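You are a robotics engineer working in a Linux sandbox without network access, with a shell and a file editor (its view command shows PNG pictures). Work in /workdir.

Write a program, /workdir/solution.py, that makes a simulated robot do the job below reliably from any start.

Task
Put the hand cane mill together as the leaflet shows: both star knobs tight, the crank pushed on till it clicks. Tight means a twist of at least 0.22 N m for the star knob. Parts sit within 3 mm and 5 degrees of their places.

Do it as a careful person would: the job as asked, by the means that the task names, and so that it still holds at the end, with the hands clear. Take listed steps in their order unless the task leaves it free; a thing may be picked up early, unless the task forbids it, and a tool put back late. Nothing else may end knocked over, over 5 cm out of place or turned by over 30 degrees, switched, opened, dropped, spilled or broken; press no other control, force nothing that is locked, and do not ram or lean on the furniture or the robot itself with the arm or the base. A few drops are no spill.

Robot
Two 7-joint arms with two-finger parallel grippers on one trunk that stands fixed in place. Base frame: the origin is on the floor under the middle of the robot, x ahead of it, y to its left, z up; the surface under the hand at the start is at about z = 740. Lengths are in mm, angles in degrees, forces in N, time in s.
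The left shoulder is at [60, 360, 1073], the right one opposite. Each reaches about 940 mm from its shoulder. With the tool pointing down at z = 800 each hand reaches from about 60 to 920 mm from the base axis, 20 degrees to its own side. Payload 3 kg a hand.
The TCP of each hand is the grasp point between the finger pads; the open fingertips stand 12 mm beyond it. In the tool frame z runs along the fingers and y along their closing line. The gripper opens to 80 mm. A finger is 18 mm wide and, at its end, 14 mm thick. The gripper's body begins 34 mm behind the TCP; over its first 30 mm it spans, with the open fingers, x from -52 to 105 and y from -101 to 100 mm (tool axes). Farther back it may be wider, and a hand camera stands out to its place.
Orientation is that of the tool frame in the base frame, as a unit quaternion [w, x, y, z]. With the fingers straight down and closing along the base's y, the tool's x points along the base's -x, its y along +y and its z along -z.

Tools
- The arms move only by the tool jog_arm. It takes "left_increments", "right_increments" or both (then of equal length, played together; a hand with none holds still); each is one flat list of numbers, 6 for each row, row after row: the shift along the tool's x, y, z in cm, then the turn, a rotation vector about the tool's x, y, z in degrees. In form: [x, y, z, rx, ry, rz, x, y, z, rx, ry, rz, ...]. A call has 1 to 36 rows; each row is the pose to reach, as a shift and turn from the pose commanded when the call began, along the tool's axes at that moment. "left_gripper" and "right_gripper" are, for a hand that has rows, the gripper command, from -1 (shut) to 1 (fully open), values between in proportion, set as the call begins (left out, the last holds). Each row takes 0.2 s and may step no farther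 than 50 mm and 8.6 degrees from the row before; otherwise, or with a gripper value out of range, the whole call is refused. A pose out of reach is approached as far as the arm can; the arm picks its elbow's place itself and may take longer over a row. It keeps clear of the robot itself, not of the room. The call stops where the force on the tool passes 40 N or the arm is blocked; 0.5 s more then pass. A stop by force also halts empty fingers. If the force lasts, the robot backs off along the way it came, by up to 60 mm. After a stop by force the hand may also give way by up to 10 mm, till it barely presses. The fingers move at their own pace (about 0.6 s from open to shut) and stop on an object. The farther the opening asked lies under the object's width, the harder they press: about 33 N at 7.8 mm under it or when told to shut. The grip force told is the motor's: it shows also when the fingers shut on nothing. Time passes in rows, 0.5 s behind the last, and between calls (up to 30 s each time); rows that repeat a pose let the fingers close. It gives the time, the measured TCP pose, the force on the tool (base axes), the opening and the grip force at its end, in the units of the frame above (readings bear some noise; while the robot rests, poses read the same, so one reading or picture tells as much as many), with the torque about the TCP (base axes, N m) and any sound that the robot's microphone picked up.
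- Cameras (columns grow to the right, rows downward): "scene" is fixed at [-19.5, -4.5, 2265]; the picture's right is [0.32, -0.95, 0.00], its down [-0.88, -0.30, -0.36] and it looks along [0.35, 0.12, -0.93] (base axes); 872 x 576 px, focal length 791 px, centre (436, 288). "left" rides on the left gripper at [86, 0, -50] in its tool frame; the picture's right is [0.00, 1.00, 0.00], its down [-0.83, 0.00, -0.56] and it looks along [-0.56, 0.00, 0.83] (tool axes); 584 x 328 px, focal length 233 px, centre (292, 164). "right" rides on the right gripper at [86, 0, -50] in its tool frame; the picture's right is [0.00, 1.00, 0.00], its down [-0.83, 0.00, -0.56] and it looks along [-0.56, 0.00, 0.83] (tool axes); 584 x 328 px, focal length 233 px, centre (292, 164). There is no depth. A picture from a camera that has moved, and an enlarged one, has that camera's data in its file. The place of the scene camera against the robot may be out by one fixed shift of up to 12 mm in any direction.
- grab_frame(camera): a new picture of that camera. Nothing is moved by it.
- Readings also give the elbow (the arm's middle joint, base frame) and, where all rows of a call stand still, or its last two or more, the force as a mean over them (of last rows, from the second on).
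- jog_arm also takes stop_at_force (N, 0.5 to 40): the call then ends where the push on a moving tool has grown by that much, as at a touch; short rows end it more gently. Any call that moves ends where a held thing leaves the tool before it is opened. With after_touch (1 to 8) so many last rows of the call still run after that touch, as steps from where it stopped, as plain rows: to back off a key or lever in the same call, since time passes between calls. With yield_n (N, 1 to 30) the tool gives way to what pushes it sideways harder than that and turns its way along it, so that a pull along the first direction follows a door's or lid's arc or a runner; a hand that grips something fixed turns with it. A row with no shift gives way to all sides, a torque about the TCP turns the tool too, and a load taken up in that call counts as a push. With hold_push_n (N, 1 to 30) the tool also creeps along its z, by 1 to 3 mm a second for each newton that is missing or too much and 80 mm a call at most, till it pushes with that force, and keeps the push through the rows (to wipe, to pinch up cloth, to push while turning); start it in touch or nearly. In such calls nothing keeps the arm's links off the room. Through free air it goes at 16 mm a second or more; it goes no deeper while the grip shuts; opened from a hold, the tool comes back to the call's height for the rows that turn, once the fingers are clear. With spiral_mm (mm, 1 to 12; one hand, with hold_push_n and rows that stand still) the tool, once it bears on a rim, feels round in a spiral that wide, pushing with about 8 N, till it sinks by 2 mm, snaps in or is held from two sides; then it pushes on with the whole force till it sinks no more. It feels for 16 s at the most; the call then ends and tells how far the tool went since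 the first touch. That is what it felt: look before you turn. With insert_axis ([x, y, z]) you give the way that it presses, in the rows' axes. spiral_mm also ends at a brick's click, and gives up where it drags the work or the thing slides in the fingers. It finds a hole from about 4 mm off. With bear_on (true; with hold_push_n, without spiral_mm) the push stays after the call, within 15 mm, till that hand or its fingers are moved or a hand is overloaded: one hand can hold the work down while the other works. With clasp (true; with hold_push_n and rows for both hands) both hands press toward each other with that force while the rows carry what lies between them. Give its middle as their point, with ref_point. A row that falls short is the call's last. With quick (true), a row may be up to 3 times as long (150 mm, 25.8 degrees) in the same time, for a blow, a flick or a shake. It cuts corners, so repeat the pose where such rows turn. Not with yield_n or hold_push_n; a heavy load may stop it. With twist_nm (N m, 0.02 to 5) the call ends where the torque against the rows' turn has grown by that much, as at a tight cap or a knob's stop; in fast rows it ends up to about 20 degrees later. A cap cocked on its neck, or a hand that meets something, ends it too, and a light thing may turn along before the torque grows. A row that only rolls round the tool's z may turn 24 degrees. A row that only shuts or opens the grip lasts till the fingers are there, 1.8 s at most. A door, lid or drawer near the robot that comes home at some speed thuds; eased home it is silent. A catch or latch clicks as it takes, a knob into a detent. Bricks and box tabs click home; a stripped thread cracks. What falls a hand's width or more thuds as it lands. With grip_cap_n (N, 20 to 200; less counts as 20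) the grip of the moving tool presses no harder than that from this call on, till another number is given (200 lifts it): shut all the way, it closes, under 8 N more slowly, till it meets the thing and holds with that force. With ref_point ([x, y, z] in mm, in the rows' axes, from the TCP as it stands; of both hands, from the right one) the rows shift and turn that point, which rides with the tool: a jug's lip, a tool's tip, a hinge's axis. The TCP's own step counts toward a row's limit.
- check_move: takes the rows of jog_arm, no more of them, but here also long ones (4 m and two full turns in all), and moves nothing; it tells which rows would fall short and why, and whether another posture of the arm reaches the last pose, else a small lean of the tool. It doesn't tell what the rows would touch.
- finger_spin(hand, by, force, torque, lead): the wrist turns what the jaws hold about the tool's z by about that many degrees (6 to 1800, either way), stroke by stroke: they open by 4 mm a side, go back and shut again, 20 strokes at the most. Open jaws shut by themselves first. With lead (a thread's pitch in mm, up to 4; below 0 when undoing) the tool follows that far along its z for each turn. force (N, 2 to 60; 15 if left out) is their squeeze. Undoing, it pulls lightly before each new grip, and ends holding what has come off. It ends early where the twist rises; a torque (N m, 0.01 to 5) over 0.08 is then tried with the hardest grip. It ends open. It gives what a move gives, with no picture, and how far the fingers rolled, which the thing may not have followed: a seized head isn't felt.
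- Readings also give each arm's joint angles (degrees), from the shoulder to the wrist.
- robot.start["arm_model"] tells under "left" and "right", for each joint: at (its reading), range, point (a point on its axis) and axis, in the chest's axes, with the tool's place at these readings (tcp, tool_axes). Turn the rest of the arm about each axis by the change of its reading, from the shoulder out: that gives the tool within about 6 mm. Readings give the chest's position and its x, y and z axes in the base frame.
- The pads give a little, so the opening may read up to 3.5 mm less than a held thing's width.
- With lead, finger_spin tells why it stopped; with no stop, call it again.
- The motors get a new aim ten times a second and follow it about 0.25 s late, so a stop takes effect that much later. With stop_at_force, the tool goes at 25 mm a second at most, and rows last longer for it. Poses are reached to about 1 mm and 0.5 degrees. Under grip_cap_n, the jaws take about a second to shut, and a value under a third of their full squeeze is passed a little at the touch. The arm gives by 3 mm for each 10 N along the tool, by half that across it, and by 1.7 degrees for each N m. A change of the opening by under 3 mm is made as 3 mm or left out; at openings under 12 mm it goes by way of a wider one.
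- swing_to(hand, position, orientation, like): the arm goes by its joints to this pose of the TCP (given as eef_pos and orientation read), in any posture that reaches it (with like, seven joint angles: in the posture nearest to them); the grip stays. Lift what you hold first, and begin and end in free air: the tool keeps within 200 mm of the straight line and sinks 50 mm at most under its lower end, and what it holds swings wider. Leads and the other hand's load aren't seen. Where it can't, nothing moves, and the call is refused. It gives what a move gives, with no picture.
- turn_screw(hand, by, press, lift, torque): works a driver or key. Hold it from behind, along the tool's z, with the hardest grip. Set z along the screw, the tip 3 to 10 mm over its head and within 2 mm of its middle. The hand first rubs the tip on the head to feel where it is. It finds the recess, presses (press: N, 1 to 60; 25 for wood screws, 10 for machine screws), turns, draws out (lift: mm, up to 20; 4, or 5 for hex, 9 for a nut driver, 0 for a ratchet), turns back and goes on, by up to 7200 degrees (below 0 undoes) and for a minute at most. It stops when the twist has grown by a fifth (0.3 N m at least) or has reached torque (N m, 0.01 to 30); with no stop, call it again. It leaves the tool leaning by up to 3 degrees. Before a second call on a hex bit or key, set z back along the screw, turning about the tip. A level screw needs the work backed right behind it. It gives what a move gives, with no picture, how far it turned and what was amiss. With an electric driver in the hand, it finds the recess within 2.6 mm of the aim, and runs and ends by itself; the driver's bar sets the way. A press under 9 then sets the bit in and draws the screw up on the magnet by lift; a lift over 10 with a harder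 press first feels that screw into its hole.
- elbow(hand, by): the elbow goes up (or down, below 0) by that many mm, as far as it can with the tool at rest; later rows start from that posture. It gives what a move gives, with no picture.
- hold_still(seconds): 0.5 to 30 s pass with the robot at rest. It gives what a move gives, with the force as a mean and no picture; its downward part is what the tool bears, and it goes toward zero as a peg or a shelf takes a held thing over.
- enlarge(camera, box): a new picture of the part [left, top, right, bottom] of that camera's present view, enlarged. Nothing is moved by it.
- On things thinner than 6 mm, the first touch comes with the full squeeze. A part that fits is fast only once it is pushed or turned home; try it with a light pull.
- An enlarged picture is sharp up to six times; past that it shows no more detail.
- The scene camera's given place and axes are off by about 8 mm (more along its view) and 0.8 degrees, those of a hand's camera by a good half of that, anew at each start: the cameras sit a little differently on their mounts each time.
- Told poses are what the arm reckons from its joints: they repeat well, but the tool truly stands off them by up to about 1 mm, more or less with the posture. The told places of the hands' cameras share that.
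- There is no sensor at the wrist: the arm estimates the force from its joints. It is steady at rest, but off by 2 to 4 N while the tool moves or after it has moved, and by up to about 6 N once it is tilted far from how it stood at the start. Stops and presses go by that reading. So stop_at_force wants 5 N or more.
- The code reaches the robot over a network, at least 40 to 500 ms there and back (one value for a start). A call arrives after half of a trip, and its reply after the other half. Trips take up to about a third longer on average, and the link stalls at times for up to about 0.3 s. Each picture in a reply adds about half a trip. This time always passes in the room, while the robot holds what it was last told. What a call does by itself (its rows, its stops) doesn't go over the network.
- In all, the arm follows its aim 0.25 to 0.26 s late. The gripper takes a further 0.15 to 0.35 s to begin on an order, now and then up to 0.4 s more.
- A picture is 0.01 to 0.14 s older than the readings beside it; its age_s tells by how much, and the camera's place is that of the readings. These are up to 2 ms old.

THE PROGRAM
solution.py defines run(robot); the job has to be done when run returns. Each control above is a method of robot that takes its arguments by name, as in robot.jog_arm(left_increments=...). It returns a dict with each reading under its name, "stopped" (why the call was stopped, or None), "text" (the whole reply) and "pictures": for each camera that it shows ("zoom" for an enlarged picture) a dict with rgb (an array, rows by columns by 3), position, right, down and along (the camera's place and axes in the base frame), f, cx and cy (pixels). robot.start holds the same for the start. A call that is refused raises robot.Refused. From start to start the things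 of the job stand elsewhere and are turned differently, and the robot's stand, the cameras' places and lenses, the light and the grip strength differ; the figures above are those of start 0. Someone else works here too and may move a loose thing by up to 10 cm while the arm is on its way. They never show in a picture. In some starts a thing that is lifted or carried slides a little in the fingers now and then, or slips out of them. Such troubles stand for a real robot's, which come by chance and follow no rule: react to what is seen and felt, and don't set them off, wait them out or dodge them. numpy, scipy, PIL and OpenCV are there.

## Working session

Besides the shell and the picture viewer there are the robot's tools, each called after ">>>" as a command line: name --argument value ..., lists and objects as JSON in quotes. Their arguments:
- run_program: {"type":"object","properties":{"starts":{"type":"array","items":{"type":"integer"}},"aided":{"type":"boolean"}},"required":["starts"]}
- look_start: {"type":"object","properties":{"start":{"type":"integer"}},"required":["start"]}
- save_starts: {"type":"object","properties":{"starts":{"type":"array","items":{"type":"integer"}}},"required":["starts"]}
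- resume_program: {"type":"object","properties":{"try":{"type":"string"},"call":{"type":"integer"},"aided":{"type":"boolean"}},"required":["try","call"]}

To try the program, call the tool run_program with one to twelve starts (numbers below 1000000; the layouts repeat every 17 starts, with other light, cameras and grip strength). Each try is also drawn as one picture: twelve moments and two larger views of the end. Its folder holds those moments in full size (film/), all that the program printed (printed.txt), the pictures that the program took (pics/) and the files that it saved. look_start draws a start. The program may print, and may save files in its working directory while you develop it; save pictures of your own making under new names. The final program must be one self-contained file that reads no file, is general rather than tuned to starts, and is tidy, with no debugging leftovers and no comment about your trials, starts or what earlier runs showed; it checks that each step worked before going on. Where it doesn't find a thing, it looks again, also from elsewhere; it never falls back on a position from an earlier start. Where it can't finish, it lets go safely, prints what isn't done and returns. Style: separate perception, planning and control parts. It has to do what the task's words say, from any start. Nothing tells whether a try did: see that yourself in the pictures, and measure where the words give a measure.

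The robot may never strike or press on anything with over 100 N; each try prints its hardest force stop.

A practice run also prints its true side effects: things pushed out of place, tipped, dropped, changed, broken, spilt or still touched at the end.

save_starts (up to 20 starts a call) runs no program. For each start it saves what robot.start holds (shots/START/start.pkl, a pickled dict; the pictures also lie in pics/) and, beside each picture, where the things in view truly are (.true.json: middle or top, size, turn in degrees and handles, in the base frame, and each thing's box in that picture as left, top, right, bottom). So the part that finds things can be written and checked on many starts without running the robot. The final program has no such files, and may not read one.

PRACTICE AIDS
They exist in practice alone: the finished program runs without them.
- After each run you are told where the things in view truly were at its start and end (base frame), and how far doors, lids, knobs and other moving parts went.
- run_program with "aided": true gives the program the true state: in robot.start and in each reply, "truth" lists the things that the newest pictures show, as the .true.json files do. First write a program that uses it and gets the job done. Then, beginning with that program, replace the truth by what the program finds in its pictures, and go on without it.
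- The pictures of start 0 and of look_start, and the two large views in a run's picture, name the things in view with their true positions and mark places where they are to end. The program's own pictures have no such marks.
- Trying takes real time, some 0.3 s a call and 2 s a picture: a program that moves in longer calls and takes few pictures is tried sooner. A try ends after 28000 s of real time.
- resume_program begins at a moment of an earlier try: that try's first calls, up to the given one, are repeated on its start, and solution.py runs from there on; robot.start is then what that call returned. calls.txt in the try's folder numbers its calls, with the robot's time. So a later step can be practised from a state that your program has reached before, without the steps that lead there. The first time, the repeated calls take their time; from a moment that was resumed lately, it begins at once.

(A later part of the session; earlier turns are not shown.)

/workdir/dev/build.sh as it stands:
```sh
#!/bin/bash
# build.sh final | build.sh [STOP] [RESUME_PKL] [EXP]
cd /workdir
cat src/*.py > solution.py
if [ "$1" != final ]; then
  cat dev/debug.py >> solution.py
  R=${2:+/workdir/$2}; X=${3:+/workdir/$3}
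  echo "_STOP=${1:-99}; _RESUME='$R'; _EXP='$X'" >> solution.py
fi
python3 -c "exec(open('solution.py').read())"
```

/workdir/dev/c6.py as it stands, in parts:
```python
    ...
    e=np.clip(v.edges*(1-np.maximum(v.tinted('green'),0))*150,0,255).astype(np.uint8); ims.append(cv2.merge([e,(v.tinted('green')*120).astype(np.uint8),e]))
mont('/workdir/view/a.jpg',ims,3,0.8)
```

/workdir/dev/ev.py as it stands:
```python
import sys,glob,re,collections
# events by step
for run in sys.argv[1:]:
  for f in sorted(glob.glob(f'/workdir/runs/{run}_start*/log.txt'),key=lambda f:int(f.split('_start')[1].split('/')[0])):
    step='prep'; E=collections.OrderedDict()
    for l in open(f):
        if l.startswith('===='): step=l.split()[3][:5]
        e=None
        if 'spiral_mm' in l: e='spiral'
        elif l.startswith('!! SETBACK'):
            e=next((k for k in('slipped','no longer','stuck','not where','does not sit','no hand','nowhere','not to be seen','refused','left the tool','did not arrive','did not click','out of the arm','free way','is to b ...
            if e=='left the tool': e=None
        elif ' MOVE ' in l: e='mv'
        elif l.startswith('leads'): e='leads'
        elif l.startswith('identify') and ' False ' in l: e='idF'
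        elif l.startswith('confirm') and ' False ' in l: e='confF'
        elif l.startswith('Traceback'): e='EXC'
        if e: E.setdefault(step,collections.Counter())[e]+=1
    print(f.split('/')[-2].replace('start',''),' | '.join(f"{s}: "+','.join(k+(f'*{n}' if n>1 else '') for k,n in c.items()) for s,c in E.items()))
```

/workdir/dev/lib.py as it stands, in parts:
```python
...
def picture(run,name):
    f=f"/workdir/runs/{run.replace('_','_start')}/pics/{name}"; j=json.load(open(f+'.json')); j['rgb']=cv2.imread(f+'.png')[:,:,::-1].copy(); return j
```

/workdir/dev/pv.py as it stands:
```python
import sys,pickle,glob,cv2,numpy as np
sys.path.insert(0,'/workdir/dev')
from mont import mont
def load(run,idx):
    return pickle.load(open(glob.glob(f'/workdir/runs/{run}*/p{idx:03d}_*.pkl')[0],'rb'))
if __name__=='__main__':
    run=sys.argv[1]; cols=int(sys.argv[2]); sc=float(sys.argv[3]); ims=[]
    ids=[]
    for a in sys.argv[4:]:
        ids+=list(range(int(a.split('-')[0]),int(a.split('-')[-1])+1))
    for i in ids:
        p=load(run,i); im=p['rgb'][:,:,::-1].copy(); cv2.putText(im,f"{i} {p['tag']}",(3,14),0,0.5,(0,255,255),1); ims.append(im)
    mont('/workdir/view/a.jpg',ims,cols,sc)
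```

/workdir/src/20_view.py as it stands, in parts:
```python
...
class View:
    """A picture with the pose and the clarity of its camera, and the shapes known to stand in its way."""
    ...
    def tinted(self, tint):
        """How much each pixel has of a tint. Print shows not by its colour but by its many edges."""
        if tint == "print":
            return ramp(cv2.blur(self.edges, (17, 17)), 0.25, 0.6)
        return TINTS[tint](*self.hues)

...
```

>>> run_program --starts '[1712,2733,3754,4775,5796,6800,7821,8842,9863,10884]'

```text
start 1712: the program ran to its end; ended at 1528 s after 663 calls; force stops 0; side effects: none; picture: runs/042_start1712/film.png
truly, at the start (base frame, mm): juice pan middle [501.0, 329.0, 752.0], turned -150.0 degrees; pulp sieve middle [585.0, 648.0, 750.0], turned -110.0 degrees; low bearing block middle [807.0, -242.0, 749.0], turned -158.0 degrees; tall bearing block middle [402.0, 71.0, 764.0], turned 46.0 degrees; pinned bearing block middle [716.0, -170.0, 755.0], turned -172.0 degrees; rubber buffer middle [553.0, -379.0, 748.0], turned 32.0 degrees; low bearing block middle [522.0, -199.0, 749.0], turned -28.0 degrees; tall bearing block middle [499.0, -127.0, 764.0], turned -150.0 degrees; pinned bearing block middle [452.0, -20.0, 755.0], turned -88.0 degrees; rubber buffer middle [551.0, -314.0, 748.0], turned 133.0 degrees; short roller middle [634.0, 430.0, 776.0], turned -4.0 degrees; long roller middle [716.0, 410.0, 776.0], turned -4.0 degrees; bridge plate middle [706.0, 29.0, 759.0], turned -115.0 degrees; gear cover middle [790.0, 351.0, 811.0], turned -2.0 degrees; star knob middle [425.0, -281.0, 754.0], turned -104.0 degrees; star knob middle [416.0, -90.0, 754.0], turned 121.0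 degrees
truly, at the end (base frame, mm): juice pan middle [552.0, 114.0, 762.0], turned 91.0 degrees; pulp sieve middle [552.0, 112.0, 772.0], turned 91.0 degrees; tall bearing block middle [554.0, 55.0, 836.0], turned -89.0 degrees; pinned bearing block middle [551.0, 171.0, 876.0], turned 91.0 degrees; rubber buffer middle [551.0, 171.0, 887.0], turned -80.0 degrees; short roller middle [553.0, 123.0, 812.0], turned 1.0 degrees; long roller middle [553.0, 110.0, 861.0], turned -178.0 degrees; bridge plate middle [554.0, 112.0, 901.0], turned -89.0 degrees; gear cover middle [551.0, 205.0, 821.0], turned -89.0 degrees; star knob middle [573.0, 171.0, 920.0], turned -84.0 degrees; star knob middle [533.0, 54.0, 920.0], turned 107.0 degrees; crank middle [557.0, -15.0, 817.0], turned 2.0 degrees
The mill is put together.

start 2733: the program ran to its end; ended at 1195 s after 532 calls; force stops 0; side effects: none; picture: runs/042_start2733/film.png
truly, at the start (base frame, mm): juice pan middle [414.0, 269.0, 752.0], turned -110.0 degrees; pulp sieve middle [524.0, 557.0, 750.0], turned -109.0 degrees; low bearing block middle [407.0, -380.0, 749.0], turned 155.0 degrees; tall bearing block middle [508.0, -319.0, 764.0], turned 133.0 degrees; pinned bearing block middle [710.0, -60.0, 755.0], turned -171.0 degrees; rubber buffer middle [773.0, -371.0, 748.0], turned -1.0 degrees; low bearing block middle [619.0, -66.0, 749.0], turned -69.0 degrees; tall bearing block middle [416.0, -295.0, 764.0], turned -125.0 degrees; pinned bearing block middle [352.0, 65.0, 755.0], turned -173.0 degrees; rubber buffer middle [472.0, -380.0, 748.0], turned -83.0 degrees; short roller middle [627.0, 377.0, 776.0], turned 17.0 degrees; long roller middle [711.0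, 389.0, 776.0], turned 17.0 degrees; bridge plate middle [688.0, 101.0, 759.0], turned -78.0 degrees; gear cover middle [642.0, 560.0, 811.0], turned -5.0 degrees; star knob middle [389.0, -102.0, 754.0], turned -178.0 degrees; star knob middle [775.0, -299.0, 754.0], turned -74.0 degrees
truly, at the end (base frame, mm): juice pan middle [549.0, 87.0, 762.0], turned -94.0 degrees; pulp sieve middle [549.0, 87.0, 772.0], turned -94.0 degrees; tall bearing block middle [552.0, 146.0, 836.0], turned -94.0 degrees; pinned bearing block middle [552.0, 146.0, 876.0], turned -93.0 degrees; tall bearing block middle [546.0, 29.0, 836.0], turned -93.0 degrees; rubber buffer middle [552.0, 146.0, 887.0], turned -10.0 degrees; short roller middle [550.0, 97.0, 812.0], turned -4.0 degrees; long roller middle [549.0, 85.0, 861.0], turned 177.0 degrees; bridge plate middle [549.0, 87.0, 901.0], turned -94.0 degrees; gear cover middle [555.0, 179.0, 821.0], turned -94.0 degrees; star knob middle [524.0, 31.0, 920.0], turned 160.0 degrees; star knob middle [574.0, 144.0, 920.0], turned -85.0 degrees; crank middle [541.0, -39.0, 817.0], turned 173.0 degrees
The mill is put together.

start 3754: the program ran to its end; ended at 1597 s after 814 calls; force stops 0; side effects: none; picture: runs/042_start3754/film.png
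truly, at the start (base frame, mm): juice pan middle [410.0, 290.0, 752.0], turned -122.0 degrees; pulp sieve middle [376.0, 546.0, 750.0], turned 66.0 degrees; low bearing block middle [497.0, 79.0, 749.0], turned -152.0 degrees; tall bearing block middle [849.0, -83.0, 764.0], turned -91.0 degrees; pinned bearing block middle [777.0, 47.0, 755.0], turned -176.0 degrees; rubber buffer middle [490.0, 191.0, 748.0], turned 152.0 degrees; low bearing block middle [502.0, -58.0, 749.0], turned -3.0 degrees; tall bearing block middle [680.0, 59.0, 764.0], turned 14.0 degrees; pinned bearing block middle [390.0, 111.0, 755.0], turned -161.0 degrees; rubber buffer middle [674.0, 129.0, 748.0], turned 52.0 degrees; short roller middle [637.0, 508.0, 776.0], turned -9.0 degrees; long roller middle [718.0, 482.0, 776.0], turned -9.0 degrees; bridge plate middle [755.0, 226.0, 759.0], turned -101.0 degrees; gear cover middle [800.0, 656.0, 811.0], turned 34.0 degrees; star knob middle [577.0, 71.0, 754.0], turned 137.0 degrees; star knob middle [601.0, -292.0, 754.0], turned -112.0 degrees
truly, at the end (base frame, mm): juice pan middle [581.0, 235.0, 762.0], turned -87.0 degrees; pulp sieve middle [581.0, 235.0, 772.0], turned -86.0 degrees; pinned bearing block middle [577.0, 292.0, 876.0], turned -87.0 degrees; rubber buffer middle [577.0, 292.0, 887.0], turned 146.0 degrees; tall bearing block middle [584.0, 175.0, 836.0], turned 93.0 degrees; pinned bearing block middle [584.0, 176.0, 876.0], turned 93.0 degrees; short roller middle [580.0, 244.0, 812.0], turned 3.0 degrees; long roller middle [581.0, 232.0, 861.0], turned -177.0 degrees; bridge plate middle [581.0, 233.0, 901.0], turned -87.0 degrees; gear cover middle [576.0, 326.0, 821.0], turned -86.0 degrees; star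 knob middle [563.0, 174.0, 920.0], turned 164.0 degrees; star knob middle [598.0, 293.0, 920.0], turned -16.0 degrees; crank middle [588.0, 107.0, 817.0], turned 172.0 degrees
The mill is put together.

start 4775: the program ran to its end; ended at 1429 s after 641 calls; force stops 0; side effects: none; picture: runs/042_start4775/film.png
truly, at the start (base frame, mm): juice pan middle [463.0, 275.0, 752.0], turned 17.0 degrees; pulp sieve middle [478.0, 526.0, 750.0], turned -120.0 degrees; low bearing block middle [718.0, 139.0, 749.0], turned 67.0 degrees; tall bearing block middle [675.0, 36.0, 764.0], turned -3.0 degrees; pinned bearing block middle [865.0, 225.0, 755.0], turned 16.0 degrees; rubber buffer middle [507.0, -330.0, 748.0], turned -33.0 degrees; low bearing block middle [725.0, -47.0, 749.0], turned 37.0 degrees; tall bearing block middle [586.0, -8.0, 764.0], turned 124.0 degrees; pinned bearing block middle [500.0, 48.0, 755.0], turned -91.0 degrees; rubber buffer middle [825.0, -124.0, 748.0], turned 73.0 degrees; short roller middle [716.0, 403.0, 776.0], turned -1.0 degrees; long roller middle [799.0, 389.0, 776.0], turned -1.0 degrees; bridge plate middle [777.0, 80.0, 759.0], turned -96.0 degrees; gear cover middle [838.0, 571.0, 811.0], turned -144.0 degrees; star knob middle [405.0, 124.0, 754.0], turned 3.0 degrees; star knob middle [705.0, -106.0, 754.0], turned -10.0 degrees
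truly, at the end (base frame, mm): juice pan middle [623.0, 154.0, 762.0], turned -96.0 degrees; pulp sieve middle [624.0, 154.0, 772.0], turned -96.0 degrees; pinned bearing block middle [629.0, 213.0, 876.0], turned -96.0 degrees; rubber buffer middle [629.0, 213.0, 887.0], turned -73.0 degrees; short roller middle [624.0, 166.0, 812.0], turned -6.0 degrees; long roller middle [623.0, 152.0, 861.0], turned 175.0 degrees; bridge plate middle [624.0, 154.0, 901.0], turned -96.0 degrees; gear cover middle [632.0, 247.0, 821.0], turned -96.0 degrees; star knob middle [597.0, 99.0, 920.0], turned -17.0 degrees; star knob middle [650.0, 211.0, 920.0], turned 31.0 degrees; crank middle [612.0, 28.0, 817.0], turned -4.0 degrees
The mill is put together.

start 5796: the program ran to its end; ended at 1998 s after 706 calls; force stops 2, the hardest at 87 N; side effects: none; picture: runs/042_start5796/film.png
truly, at the start (base frame, mm): juice pan middle [466.0, 344.0, 752.0], turned 78.0 degrees; pulp sieve middle [484.0, 510.0, 750.0], turned -76.0 degrees; low bearing block middle [681.0, 25.0, 749.0], turned -70.0 degrees; tall bearing block middle [822.0, -72.0, 764.0], turned 76.0 degrees; pinned bearing block middle [435.0, 164.0, 755.0], turned 168.0 degrees; rubber buffer middle [456.0, -301.0, 748.0], turned 136.0 degrees; low bearing block middle [708.0, -80.0, 749.0], turned 96.0 degrees; tall bearing block middle [598.0, -22.0, 764.0], turned 126.0 degrees; pinned bearing block middle [721.0, -176.0, 755.0], turned -91.0 degrees; rubber buffer middle [653.0, -272.0, 748.0], turned 159.0 degrees; short roller middle [613.0, 475.0, 776.0], turned 15.0 degrees; long roller middle [697.0, 485.0, 776.0], turned 15.0 degrees; bridge plate middle [715.0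, 196.0, 759.0], turned -66.0 degrees; gear cover middle [704.0, 684.0, 811.0], turned 67.0 degrees; star knob middle [595.0, -359.0, 754.0], turned 80.0 degrees; star knob middle [393.0, -5.0, 754.0], turned -143.0 degrees
truly, at the end (base frame, mm): juice pan middle [551.0, 168.0, 762.0], turned 93.0 degrees; pulp sieve middle [552.0, 167.0, 772.0], turned -87.0 degrees; tall bearing block middle [549.0, 227.0, 836.0], turned -87.0 degrees; tall bearing block middle [555.0, 110.0, 836.0], turned -87.0 degrees; short roller middle [552.0, 178.0, 812.0], turned 3.0 degrees; long roller middle [552.0, 165.0, 861.0], turned -177.0 degrees; bridge plate middle [551.0, 168.0, 901.0], turned -87.0 degrees; gear cover middle [547.0, 261.0, 821.0], turned -87.0 degrees; star knob middle [534.0, 109.0, 920.0], turned 114.0 degrees; star knob middle [571.0, 227.0, 920.0], turned -139.0 degrees; crank middle [558.0, 41.0, 817.0], turned 3.0 degrees
The mill is put together.

start 6800: the program ran to its end; ended at 1347 s after 543 calls; force stops 0; side effects: none; picture: runs/042_start6800/film.png
truly, at the start (base frame, mm): juice pan middle [355.0, 92.0, 752.0], turned -100.0 degrees; pulp sieve middle [699.0, 691.0, 750.0], turned 119.0 degrees; tall bearing block middle [520.0, 62.0, 764.0], turned -121.0 degrees; pinned bearing block middle [437.0, -145.0, 755.0], turned -140.0 degrees; rubber buffer middle [770.0, -267.0, 748.0], turned 6.0 degrees; low bearing block middle [690.0, -298.0, 749.0], turned 11.0 degrees; tall bearing block middle [511.0, -70.0, 764.0], turned -82.0 degrees; pinned bearing block middle [672.0, 2.0, 755.0], turned -128.0 degrees; rubber buffer middle [711.0, -63.0, 748.0], turned -178.0 degrees; short roller middle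 [658.0, 440.0, 776.0], turned 11.0 degrees; long roller middle [743.0, 443.0, 776.0], turned 11.0 degrees; bridge plate middle [709.0, 127.0, 759.0], turned -102.0 degrees; gear cover middle [389.0, 418.0, 811.0], turned 13.0 degrees; star knob middle [542.0, -226.0, 754.0], turned 87.0 degrees; star knob middle [594.0, 35.0, 754.0], turned -92.0 degrees; crank middle [671.0, -151.0, 753.0], turned -12.0 degrees
truly, at the end (base frame, mm): juice pan middle [550.0, 204.0, 762.0], turned -93.0 degrees; pulp sieve middle [550.0, 204.0, 772.0], turned 86.0 degrees; tall bearing block middle [553.0, 262.0, 836.0], turned 87.0 degrees; short roller middle [550.0, 214.0, 812.0], turned -3.0 degrees; long roller middle [549.0, 201.0, 861.0], turned 177.0 degrees; bridge plate middle [550.0, 204.0, 901.0], turned -93.0 degrees; gear cover middle [554.0, 296.0, 821.0], turned -93.0 degrees; star knob middle [574.0, 261.0, 920.0], turned 37.0 degrees; star knob middle [526.0, 147.0, 920.0], turned -135.0 degrees; crank middle [542.0, 77.0, 817.0], turned 176.0 degrees
The mill is put together.

start 7821: the program ran to its end; ended at 1626 s after 682 calls; force stops 0; side effects: none; picture: runs/042_start7821/film.png
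truly, at the start (base frame, mm): juice pan middle [342.0, 282.0, 752.0], turned 118.0 degrees; pulp sieve middle [375.0, 444.0, 750.0], turned 60.0 degrees; low bearing block middle [634.0, -34.0, 749.0], turned -81.0 degrees; tall bearing block middle [492.0, -130.0, 764.0], turned 108.0 degrees; pinned bearing block middle [411.0, 114.0, 755.0], turned -169.0 degrees; rubber buffer middle [546.0, -139.0, 748.0], turned 92.0 degrees; low bearing block middle [507.0, -20.0, 749.0], turned -120.0 degrees; tall bearing block middle [608.0, -118.0, 764.0], turned -156.0 degrees; pinned bearing block middle [506.0, -353.0, 755.0], turned 80.0 degrees; rubber buffer middle [821.0, -197.0, 748.0], turned -139.0 degrees; short roller middle [532.0, 327.0, 776.0], turned -4.0 degrees; long roller middle [615.0, 309.0, 776.0], turned -4.0 degrees; bridge plate middle [688.0, 80.0, 759.0], turned -88.0 degrees; gear cover middle [722.0, 431.0, 811.0], turned -164.0 degrees; star knob middle [427.0, -407.0, 754.0], turned -103.0 degrees; star knob middle [700.0, -171.0, 754.0], turned -49.0 degrees
truly, at the end (base frame, mm): pinned bearing block middle [526.0, 140.0, 876.0], turned -89.0 degrees; rubber buffer middle [526.0, 140.0, 887.0], turned -18.0 degrees; long roller middle [527.0, 78.0, 861.0], turned -179.0 degrees; bridge plate middle [528.0, 81.0, 901.0], turned -89.0 degrees; gear cover middle [526.0, 173.0, 821.0], turned -89.0 degrees; star knob middle [548.0, 140.0, 920.0], turned -21.0 degrees; star knob middle [507.0, 23.0, 920.0], turned -17.0 degrees; crank middle [529.0, -46.0, 817.0], turned 3.0 degrees
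The mill is put together.

start 8842: the program ran to its end; ended at 2083 s after 866 calls; force stops 2, the hardest at 42 N; side effects: none; picture: runs/042_start8842/film.png
truly, at the start (base frame, mm): juice pan middle [449.0, 291.0, 752.0], turned -43.0 degrees; pulp sieve middle [651.0, 596.0, 750.0], turned -52.0 degrees; low bearing block middle [603.0, -355.0, 749.0], turned 16.0 degrees; tall bearing block middle [651.0, -267.0, 764.0], turned 83.0 degrees; pinned bearing block middle [822.0, -10.0, 755.0], turned -27.0 degrees; rubber buffer middle [659.0, -16.0, 748.0], turned -142.0 degrees; low bearing block middle [650.0, 30.0, 749.0], turned -103.0 degrees; tall bearing block middle [898.0, -185.0, 764.0], turned 166.0 degrees; pinned bearing block middle [498.0, -24.0, 755.0], turned -165.0 degrees; rubber buffer middle [730.0, -140.0, 748.0], turned 179.0 degrees; short roller middle [726.0, 360.0, 776.0], turned 4.0 degrees; long roller middle [811.0, 354.0, 776.0], turned 4.0 degrees; bridge plate middle [796.0, 120.0, 759.0], turned -70.0 degrees; gear cover middle [861.0, 562.0, 811.0], turned -56.0 degrees; star knob middle [690.0, -78.0, 754.0], turned -124.0 degrees; star knob middle [385.0, -149.0, 754.0], turned 118.0 degrees
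truly, at the end (base frame, mm): juice pan middle [613.0, 168.0, 762.0], turned -93.0 degrees; pulp sieve middle [613.0, 169.0, 772.0], turned -93.0 degrees; tall bearing block middle [611.0, 112.0, 836.0], turned 87.0 degrees; rubber buffer middle [618.0, 228.0, 887.0], turned 177.0 degrees; short roller middle [615.0, 180.0, 812.0], turned -3.0 degrees; long roller middle [614.0, 167.0, 861.0], turned 177.0 degrees; bridge plate middle [614.0, 170.0, 901.0], turned -93.0 degrees; gear cover middle [619.0, 262.0, 821.0], turned -93.0 degrees; star knob middle [590.0, 113.0, 920.0], turned -143.0 degrees; star knob middle [638.0, 227.0, 920.0], turned 164.0 degrees; crank middle [607.0, 42.0, 817.0], turned -1.0 degrees
The mill is put together.

start 9863: the program ran to its end; ended at 1326 s after 590 calls; force stops 0; side effects: none; picture: runs/042_start9863/film.png
truly, at the start (base frame, mm): juice pan middle [408.0, 289.0, 752.0], turned 3.0 degrees; pulp sieve middle [606.0, 702.0, 750.0], turned -82.0 degrees; low bearing block middle [453.0, -258.0, 749.0], turned 125.0 degrees; tall bearing block middle [732.0, -252.0, 764.0], turned 23.0 degrees; pinned bearing block middle [561.0, 38.0, 755.0], turned -115.0 degrees; rubber buffer middle [581.0, -163.0, 748.0], turned 174.0 degrees; low bearing block middle [351.0, 24.0, 749.0], turned -108.0 degrees; tall bearing block middle [520.0, -68.0, 764.0], turned -108.0 degrees; pinned bearing block middle [458.0, 160.0, 755.0], turned 131.0 degrees; rubber buffer middle [802.0, 2.0, 748.0], turned -73.0 degrees; short roller middle [611.0, 478.0, 776.0], turned -28.0 degrees; long roller middle [679.0, 428.0, 776.0], turned -28.0 degrees; bridge plate middle [703.0, 83.0, 759.0], turned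 -75.0 degrees; gear cover middle [833.0, 609.0, 811.0], turned 28.0 degrees; star knob middle [622.0, 98.0, 754.0], turned -5.0 degrees; star knob middle [424.0, -144.0, 754.0], turned 83.0 degrees
truly, at the end (base frame, mm): juice pan middle [585.0, 232.0, 762.0], turned -90.0 degrees; pulp sieve middle [586.0, 233.0, 772.0], turned -90.0 degrees; pinned bearing block middle [586.0, 292.0, 876.0], turned 90.0 degrees; tall bearing block middle [586.0, 292.0, 836.0], turned -90.0 degrees; rubber buffer middle [586.0, 292.0, 887.0], turned 75.0 degrees; short roller middle [587.0, 244.0, 812.0], turned 0.0 degrees; long roller middle [586.0, 231.0, 861.0], turned 180.0 degrees; bridge plate middle [586.0, 233.0, 901.0], turned -90.0 degrees; gear cover middle [586.0, 326.0, 821.0], turned -90.0 degrees; star knob middle [565.0, 176.0, 920.0], turned -22.0 degrees; star knob middle [608.0, 292.0, 920.0], turned 164.0 degrees; crank middle [586.0, 106.0, 817.0], turned 3.0 degrees
The mill is put together.

start 10884: the program ran to its end; ended at 1642 s after 701 calls; force stops 0; side effects: none; picture: runs/042_start10884/film.png
truly, at the start (base frame, mm): juice pan middle [398.0, 294.0, 752.0], turned -125.0 degrees; pulp sieve middle [399.0, 507.0, 750.0], turned -83.0 degrees; low bearing block middle [710.0, 1.0, 749.0], turned 170.0 degrees; tall bearing block middle [592.0, -77.0, 764.0], turned -3.0 degrees; pinned bearing block middle [300.0, 170.0, 755.0], turned 109.0 degrees; rubber buffer middle [505.0, 43.0, 748.0], turned -41.0 degrees; low bearing block middle [429.0, 181.0, 749.0], turned -27.0 degrees; tall bearing block middle [577.0, 44.0, 764.0], turned 86.0 degrees; pinned bearing block middle [597.0, -10.0, 755.0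], turned 147.0 degrees; rubber buffer middle [789.0, -161.0, 748.0], turned 115.0 degrees; short roller middle [654.0, 399.0, 776.0], turned -1.0 degrees; long roller middle [737.0, 384.0, 776.0], turned -1.0 degrees; bridge plate middle [682.0, 184.0, 759.0], turned -76.0 degrees; gear cover middle [684.0, 585.0, 811.0], turned -40.0 degrees; star knob middle [488.0, -35.0, 754.0], turned 118.0 degrees; star knob middle [480.0, -192.0, 754.0], turned -105.0 degrees
truly, at the end (base frame, mm): juice pan middle [533.0, 165.0, 762.0], turned -91.0 degrees; pulp sieve middle [535.0, 164.0, 772.0], turned 89.0 degrees; tall bearing block middle [532.0, 105.0, 836.0], turned 89.0 degrees; pinned bearing block middle [534.0, 222.0, 876.0], turned 89.0 degrees; rubber buffer middle [534.0, 222.0, 887.0], turned 64.0 degrees; tall bearing block middle [534.0, 222.0, 836.0], turned -91.0 degrees; short roller middle [533.0, 174.0, 812.0], turned -1.0 degrees; long roller middle [533.0, 161.0, 861.0], turned 179.0 degrees; bridge plate middle [534.0, 163.0, 901.0], turned -91.0 degrees; gear cover middle [535.0, 256.0, 821.0], turned -91.0 degrees; star knob middle [511.0, 106.0, 920.0], turned 101.0 degrees; star knob middle [556.0, 221.0, 920.0], turned -27.0 degrees; crank middle [531.0, 37.0, 817.0], turned 178.0 degrees
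The mill is put together.
```

```bash
cd /workdir; cp solution.py dev/final_v5.py; ls runs/042_start5796 runs/042_start5796/film | head -30; grep -v "jog_arm$\|enlarge$\|grab_frame$\|swing_to$" runs/042_start5796/calls.txt | head -20; bash dev/build.sh
```

```text
runs/042_start5796:
calls.txt
film
film.png
pics
printed.txt
solution.py

runs/042_start5796/film:
00_0s.png
01_68s.png
02_180s.png
03_342s.png
04_526s.png
05_678s.png
06_908s.png
07_1361s.png
08_1595s.png
09_1695s.png
10_1845s.png
11_1998s.png
22 59.3 s elbow
92 183.7 s elbow
165 361.5 s elbow
251 546.7 s elbow
339 735.3 s elbow
442 1017.6 s finger_spin
443 1084.5 s finger_spin
444 1123.9 s finger_spin
469 1241.5 s finger_spin
470 1308.1 s finger_spin
471 1354.8 s finger_spin
499 1447.2 s elbow
503 1455.2 s elbow
507 1463.1 s elbow
515 1479.2 s elbow
519 1486.5 s elbow
523 1495.3 s elbow
526 1502.8 s elbow
545 1559.3 s elbow
575 1642.0 s elbow
```

View /workdir/runs/042_start5796/film.png

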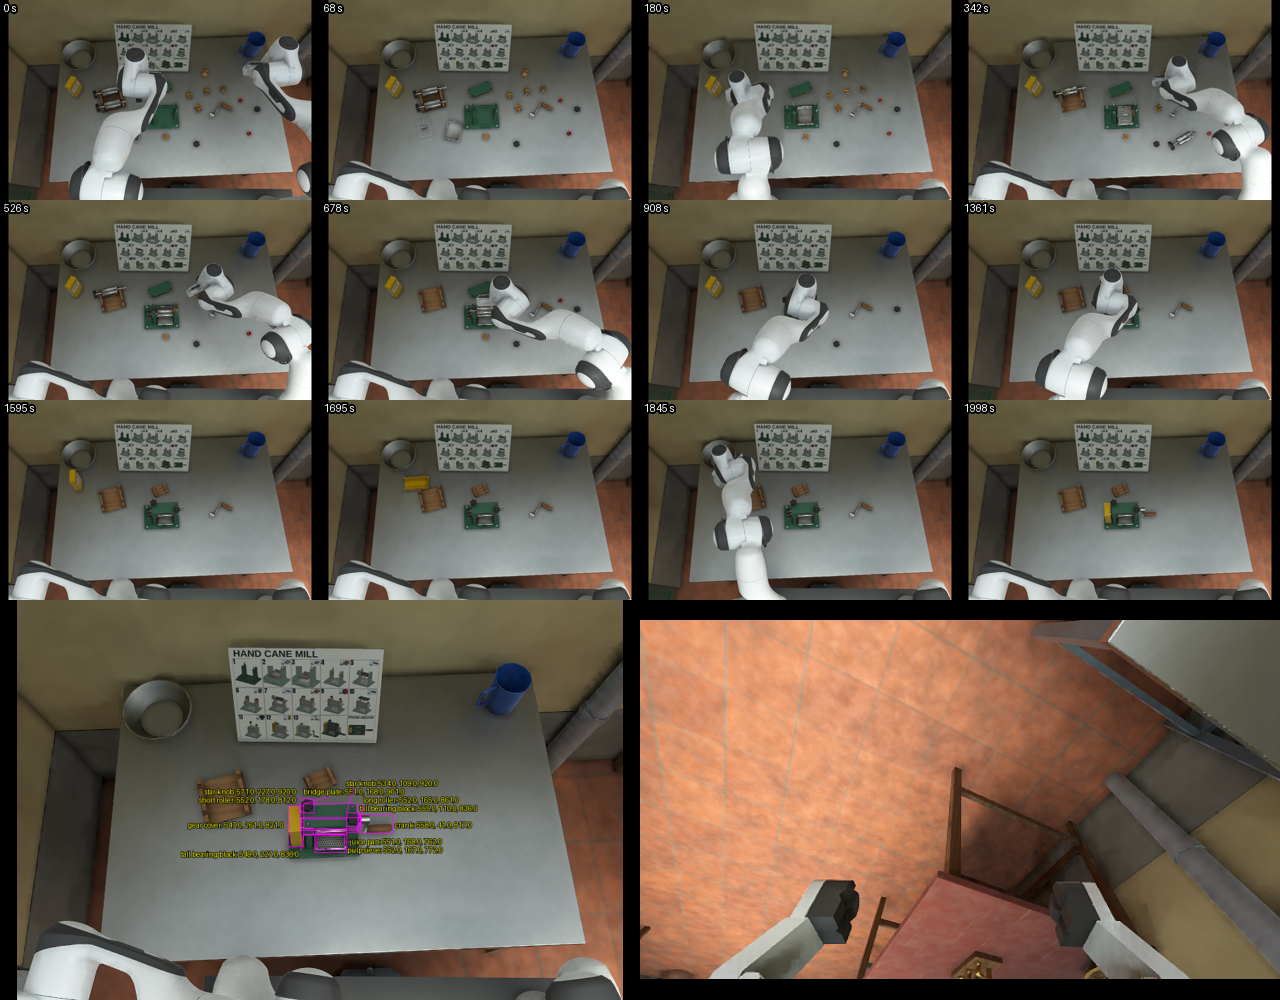

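>>> run_program --starts '[5796,8842]' --aided true

```text
start 5796: the program ran to its end; ended at 2000 s after 701 calls; force stops 0; side effects: none; picture: runs/043_start5796/film.png
truly, at the start (base frame, mm): juice pan middle [466.0, 344.0, 752.0], turned 78.0 degrees; pulp sieve middle [484.0, 510.0, 750.0], turned -76.0 degrees; low bearing block middle [681.0, 25.0, 749.0], turned -70.0 degrees; tall bearing block middle [822.0, -72.0, 764.0], turned 76.0 degrees; pinned bearing block middle [435.0, 164.0, 755.0], turned 168.0 degrees; rubber buffer middle [456.0, -301.0, 748.0], turned 136.0 degrees; low bearing block middle [708.0, -80.0, 749.0], turned 96.0 degrees; tall bearing block middle [598.0, -22.0, 764.0], turned 126.0 degrees; pinned bearing block middle [721.0, -176.0, 755.0], turned -91.0 degrees; rubber buffer middle [653.0, -272.0, 748.0], turned 159.0 degrees; short roller middle [613.0, 475.0, 776.0], turned 15.0 degrees; long roller middle [697.0, 485.0, 776.0], turned 15.0 degrees; bridge plate middle [715.0, 196.0, 759.0], turned -66.0 degrees; gear cover middle [704.0, 684.0, 811.0], turned 67.0 degrees; star knob middle [595.0, -359.0, 754.0], turned 80.0 degrees; star knob middle [393.0, -5.0, 754.0], turned -143.0 degrees
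truly, at the end (base frame, mm): juice pan middle [552.0, 167.0, 762.0], turned 92.0 degrees; pulp sieve middle [552.0, 167.0, 772.0], turned -87.0 degrees; tall bearing block middle [549.0, 227.0, 836.0], turned -87.0 degrees; tall bearing block middle [555.0, 111.0, 836.0], turned -87.0 degrees; short roller middle [551.0, 178.0, 812.0], turned 3.0 degrees; long roller middle [552.0, 167.0, 861.0], turned -177.0 degrees; bridge plate middle [552.0, 168.0, 901.0], turned -87.0 degrees; gear cover middle [548.0, 261.0, 821.0], turned -87.0 degrees; star knob middle [534.0, 109.0, 920.0], turned 106.0 degrees; star knob middle [571.0, 227.0, 920.0], turned -136.0 degrees; crank middle [558.0, 42.0, 817.0], turned 3.0 degrees
The mill is put together.
filled 17 cpu 121 wall 1525 rss 219

start 8842: the program ran to its end; ended at 1721 s after 727 calls; force stops 0; side effects: none; picture: runs/043_start8842/film.png
truly, at the start (base frame, mm): juice pan middle [449.0, 291.0, 752.0], turned -43.0 degrees; pulp sieve middle [651.0, 596.0, 750.0], turned -52.0 degrees; low bearing block middle [603.0, -355.0, 749.0], turned 16.0 degrees; tall bearing block middle [651.0, -267.0, 764.0], turned 83.0 degrees; pinned bearing block middle [822.0, -10.0, 755.0], turned -27.0 degrees; rubber buffer middle [659.0, -16.0, 748.0], turned -142.0 degrees; low bearing block middle [650.0, 30.0, 749.0], turned -103.0 degrees; tall bearing block middle [898.0, -185.0, 764.0], turned 166.0 degrees; pinned bearing block middle [498.0, -24.0, 755.0], turned -165.0 degrees; rubber buffer middle [730.0, -140.0, 748.0], turned 179.0 degrees; short roller middle [726.0, 360.0, 776.0], turned 4.0 degrees; long roller middle [811.0, 354.0, 776.0], turned 4.0 degrees; bridge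 plate middle [796.0, 120.0, 759.0], turned -70.0 degrees; gear cover middle [861.0, 562.0, 811.0], turned -56.0 degrees; star knob middle [690.0, -78.0, 754.0], turned -124.0 degrees; star knob middle [385.0, -149.0, 754.0], turned 118.0 degrees
truly, at the end (base frame, mm): juice pan middle [613.0, 169.0, 762.0], turned -93.0 degrees; pulp sieve middle [614.0, 169.0, 772.0], turned -93.0 degrees; tall bearing block middle [611.0, 112.0, 836.0], turned 87.0 degrees; pinned bearing block middle [617.0, 228.0, 876.0], turned 87.0 degrees; rubber buffer middle [617.0, 228.0, 887.0], turned 177.0 degrees; short roller middle [614.0, 181.0, 812.0], turned -3.0 degrees; long roller middle [613.0, 167.0, 861.0], turned 177.0 degrees; bridge plate middle [614.0, 169.0, 901.0], turned -93.0 degrees; gear cover middle [619.0, 262.0, 821.0], turned -93.0 degrees; star knob middle [590.0, 113.0, 920.0], turned -139.0 degrees; star knob middle [638.0, 227.0, 920.0], turned 161.0 degrees; crank middle [607.0, 42.0, 817.0], turned 176.0 degrees
The mill is put together.
filled 17 cpu 69 wall 1255 rss 179
```

```bash
cd /workdir && dev/py dev/ev.py 043; awk '/==== STEP 10/,/==== STEP 11/' runs/043_start5796/log.txt | grep -v "^sight\|^remeas" | grep "^[a-zA-Z!]\|##" | cut -c1-170 | head -40; cat > dev/track.py <<'EOF'
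# track.py RUN FROM TO : hand camera places of the pictures of a run
import sys,glob,json,os
d='/workdir/runs/'+sys.argv[1].replace('_','_start')
for f in sorted(glob.glob(d+'/pics/*.json')):
    n=os.path.basename(f)[:-5]
    if 'true' in n or 'zoom' in n or not int(sys.argv[2])<=int(n.split('_')[0])<=int(sys.argv[3]): continue
    j=json.load(open(f)); print(n[:5] if 'scene' in n else f"{n[:5]}{[round(x) for x in j['position']]}".replace(', ',' '),end=' ')
print()
EOF
python3 dev/track.py 042_5796 470 690; sed -n '472,600p' runs/042_start5796/calls.txt | grep -v enlarge | awk '{printf "%s:%d%s ",$1,$2,substr($4,1,1)}'
```

```text
043_5796 juice: spiral*2,stuck | pulp: mv*2,spiral | tall: mv | pinne: slipped,mv*2 | bridg: slipped,leads | star: spiral
043_8842 low: mv | tall: mv | pinne: mv,refused | rubbe: spiral,mv | star: spiral | gear: mv
identify gear c [703 679 819] True gear c 0.32 [703 683 810] up [-0.00 0.00 1.00] truth-est [0.8 1.1 1.1] tilt 0 <87>
PLAN gear cover left seat from [703 683] to [547 262 749] cost 2+0 w 72 lean 0
inspect gear c  0.32 [0.1 -0.3 0.0 -0.0 0.0 0.4] truth-est [0.5 1.0 1.1] tilt 0 <88>
held gear c 0.37 [-0.4 -0.1 -0.7 0.4 -0.0 0.0] truth-est [0.8 1.0 0.7] tilt 0 <89>
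held gear c 0.33 [-0.4 -0.1 2.3 -0.2 0.7 0.4] truth-est [0.8 0.3 0.4] tilt 0 <90>
held gear c 0.30 [-0.0 -0.0 -0.1 -0.0 0.0 0.0] truth-est [0.7 -0.2 0.1] tilt 1 <91>
confirm gear c True 0.28 vis 0.98 [0.2 -0.4 0.0 0.0 0.2 0.2] truth-est [1.0 -0.1 0.2] tilt 0 <92>
470_r[536 -430 879] 476_r[537 21 1015] 480_r[538 20 996] 492_r[548 22 1019] 494_s 499_l[423 73 880] 505_l[567 312 1016] 509_l[566 314 998] 521_l[532 303 1023] 523_s 526_l[750 600 973] 529_l[710 782 973] 531_l[619 642 972] 534_s 537_r[500 -59 1440] 542_l[500 300 1440] 547_l[392 154 1035] 551_l[612 346 1035] 555_l[716 131 1032] 558_l[435 88 1002] 563_l[386 262 975] 567_l[344 78 973] 572_l[662 220 914] 575_l[820 171 914] 578_l[656 85 914] 581_l[550 472 914] 584_l[387 384 914] 586_l[434 543 915] 588_l[822 463 914] 590_l[714 546 914] 594_l[740 355 914] 598_l[823 772 963] 603_l[667 597 999] 607_s 609_s 613_r[500 -60 1440] 620_l[750 751 1024] 625_l[769 556 997] 628_l[661 758 997] 631_l[753 585 1000] 640_s 644_l[876 627 978] 647_l[704 696 977] 651_l[697 498 917] 653_l[752 559 913] 655_l[874 624 978] 658_l[701 696 977] 661_l[693 497 916] 662_s 664_l[752 568 907] 666_l[874 626 977] 669_l[701 695 977] 672_l[694 498 918] 673_s 675_l[751 576 901] 677_l[873 625 977] 680_l[702 696 977] 683_l[693 497 916] 684_s 686_l[751 584 894] 688_l[874 625 978] 
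472:1356j 473:1358j 474:1359g 476:1360g 477:1367j 478:1369j 479:1370g 480:1376j 481:1379j 482:1379g 483:1385j 484:1385g 485:1409j 486:1412s 487:1413g 488:1415j 489:1419s 490:1420g 491:1424j 492:1429s 493:1430j 494:1435s 495:1435g 497:1443j 498:1445j 499:1447e 500:1447g 502:1453j 503:1455e 504:1455g 506:1461j 507:1463e 508:1463g 510:1468j 511:1469g 513:1476j 514:1477j 515:1479e 516:1479g 518:1485j 519:1486e 520:1487g 522:1493j 523:1495e 524:1495g 525:1501j 526:1502e 527:1503g 528:1509j 529:1512j 530:1512g 531:1519j 532:1522j 533:1522g 534:1529j 535:1531j 536:1532g 537:1538j 538:1538g 539:1543j 540:1544g 541:1548j 542:1549g 543:1555j 544:1557j 545:1559e 546:1559g 547:1566j 548:1570j 549:1570g 551:1576j 552:1579j 553:1586j 554:1586g 556:1591j 557:1594s 558:1595g 560:1598g 562:1603j 563:1607s 564:1608g 567:1617j 568:1622s 569:1626s 570:1629j 571:1630g 573:1637j 574:1640j 575:1642e 576:1642g 578:1648j 579:1649g 581:1675j 582:1676g 584:1681j 585:1683j 586:1685j 587:1688j 588:1691j 589:1695s 590:1695g 592:1703s 593:1707j 594:1708g 596:1713j 597:1714g 599:1720j 600:1721e 
```

```bash
cd /workdir && cat > /tmp/t.py <<'EOF'
from lib import *
ims=[]
for n in '526 529 531 572 575 578 588 590 594 598 603 620'.split():
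    p=picture('042_5796',n+'_left'); im=cv2.resize(p['rgb'][:,:,::-1],(438,246),interpolation=cv2.INTER_AREA).copy(); cv2.putText(im,n,(5,20),0,.6,(255,0,255),2); ims.append(im)
for n in '526 529 531'.split():
    v=View(picture('042_5796',n+'_left')); ims.append(cv2.cvtColor(cv2.resize(np.uint8(255*v.tinted('yellow')),(438,246)),cv2.COLOR_GRAY2BGR))
cv2.imwrite('view/a.jpg',np.vstack([np.hstack(ims[i:i+3]) for i in range(0,len(ims),3)]))
EOF
dev/py /tmp/t.py
```

```text
(no output)
```

View /workdir/view/a.jpg

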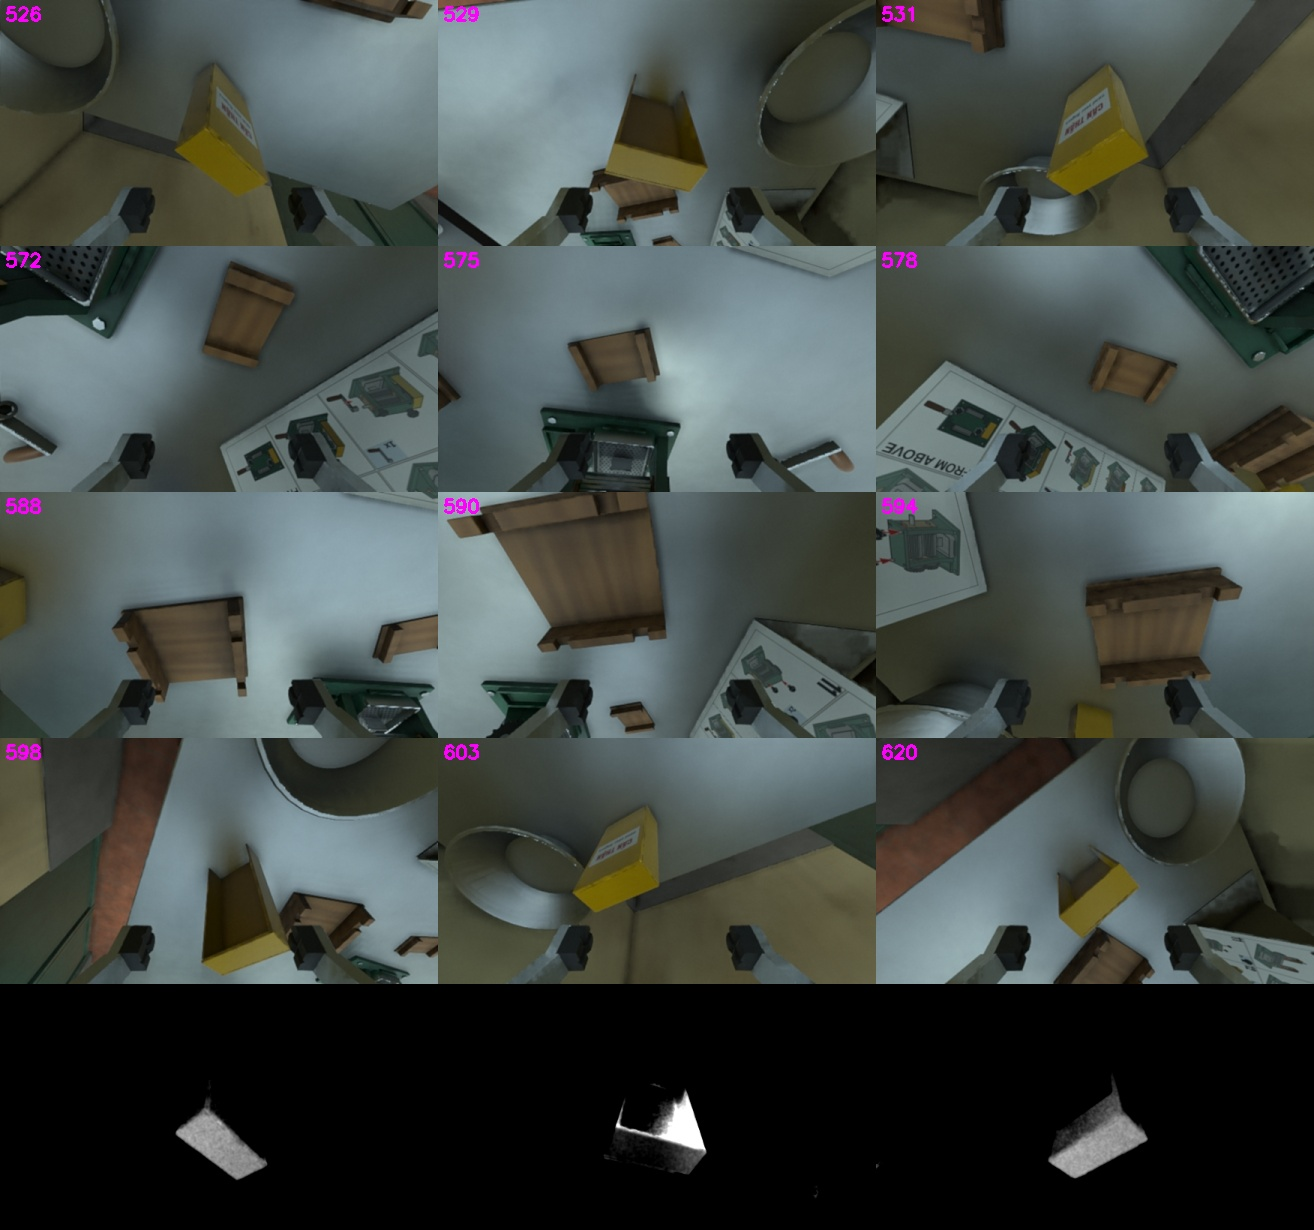

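```bash
cd /workdir; python3 dev/track.py 042_8842 60 900 | sed 's/_//g' | cut -c1-4200
```

```text
087l[500 300 1440] 111r[499 -60 1440] 115r[475 189 881] 121r[557 85 1018] 125r[557 87 841] 134r[558 88 826] 145r[566 87 1014] 152r[500 -60 1440] 159l[600 672 874] 166l[614 260 1018] 170l[617 262 848] 175l[618 262 833] 186l[619 261 1014] 193r[500 -60 1440] 196r[628 -426 875] 204r[534 116 1011] 213r[534 116 970] 219r[534 113 1016] 226r[500 -60 1440] 229r[633 -64 871] 236r[373 95 853] 246r[500 -60 1440] 253l[336 227 877] 259l[520 232 1012] 267l[520 233 969] 275l[519 234 1017] 282r[501 -60 1440] 288l[682 280 937] 293l[814 410 938] 295l[648 412 936] 297l[720 438 894] 303l[618 259 1015] 310l[619 259 891] 315l[617 260 1016] 322r[500 -60 1440] 326r[577 -254 904] 332r[534 114 1043] 340r[533 115 1000] 346r[534 114 1017] 353r[500 -61 1440] 356r[928 -188 942] 362r[527 -204 924] 372r[499 -60 1441] 376r[505 -90 924] 379r[448 -214 925] 382r[616 -242 924] 389l[457 -131 905] 395l[521 232 1044] 401l[522 232 999] 410l[523 233 1018] 416r[500 -60 1440] 422l[807 443 896] 428l[618 260 1014] 431l[619 260 943] 437l[617 258 1018] 442r[500 -60 1440] 449l[480 55 876] 455l[533 114 1013] 460l[533 114 973] 466l[532 116 1018] 473r[500 -60 1440] 476r[777 -112 841] 482r[595 -274 822] 492r[500 -60 1440] 497l[493 -100 878] 503l[522 234 1012] 511l[522 232 968] 518l[522 233 1017] 524r[499 -60 1440] 526r[680 -102 873] 532r[526 92 1008] 540r[525 93 963] 553r[521 90 1014] 559r[499 -60 1440] 561r[732 -224 871] 567r[478 -211 853] 577r[500 -60 1440] 582l[495 -76 874] 588l[537 254 1010] 593l[534 255 964] 604l[534 254 1017] 610r[500 -61 1440] 615l[770 204 883] 620l[618 255 1006] 624l[619 256 988] 633l[617 256 1016] 638r[500 -60 1440] 643l[392 -59 881] 649l[565 274 1015] 653l[565 273 999] 664l[599 304 1025] 670r[501 -60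 1440] 672r[689 -163 879] 679r[585 25 1016] 683r[587 26 997] 694r[616 29 1019] 700r[500 -60 1440] 705l[826 460 958] 709l[777 647 957] 711l[705 527 1093] 714l[765 497 992] 720l[559 657 974] 728r[500 -60 1440] 734l[705 682 1002] 740l[624 363 1146] 745l[623 365 986] 751l[624 357 961] 756l[624 356 1017] 762r[500 -60 1440] 765r[709 -124 900] 771r[611 99 946] 775r[611 122 946] 784r[706 -124 881] 792r[500 -60 1440] 794r[841 -257 912] 797r[721 -328 914] 800r[651 -210 913] 802r[706 -124 899] 807r[610 99 946] 811r[613 126 941] 819r[707 -125 879] 827r[500 -60 1440] 829r[837 -259 910] 832r[722 -327 912] 835r[651 -208 911] 837r[706 -122 899] 842r[608 99 945] 845r[612 125 942] 852r[705 -122 878] 861r[500 -60 1440] 863r[838 -257 910] 866r[722 -324 913] 869r[651 -207 912] 871r[706 -122 898] 876r[611 100 946] 883r[612 125 942] 891r[488 -234 880] 899r[500 -61 1440] 
```

```bash
cd /workdir && grep -n "inspect\|calibrate" dev/hooks.py | cut -c1-330; head -12 runs/043_start5796/log.txt | cut -c1-120 | grep -v "^ "; grep -h "^calib" runs/043_start5796/log.txt | cut -c1-150
```

```text
11:_wrap(globals(),'calibrate',None,lambda r,b,views,fr:_log('calib',_v(unscrew(r[0]),2),'frame',_v(unscrew(r[1]),2),'score %.2f'%rated(views,FRAME,r[1]).score,_shot('cal',views,[(FRAME.shape,r[1])],fr)))
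13:_wrap(Scene,'inspect',None,lambda r,b,s,views,th:_log('inspect',th.kind.name[:6],'' if r.kind is th.kind else '->'+r.kind.name,'%.2f'%r.score,_d(th.pose,r.pose),_tr(r),_shot('insp',views,[r.solid],(s,th))))
calib [-0.87 -5.27 -0.98 0.25 0.06 0.14] frame [551.41 167.92 739.39 -0.00 0.01 2.61] score 0.59 <1>
calib [-0.87 -5.27 -0.98 0.25 0.06 0.14] frame [551.41 167.92 739.39 -0.00 0.01 2.61] score 0.59 <1>
calib [3.66 0.55 -4.86 0.50 -0.34 -0.36] frame [551.74 167.85 739.26 -0.01 0.02 2.62] score 0.64 <2>
```

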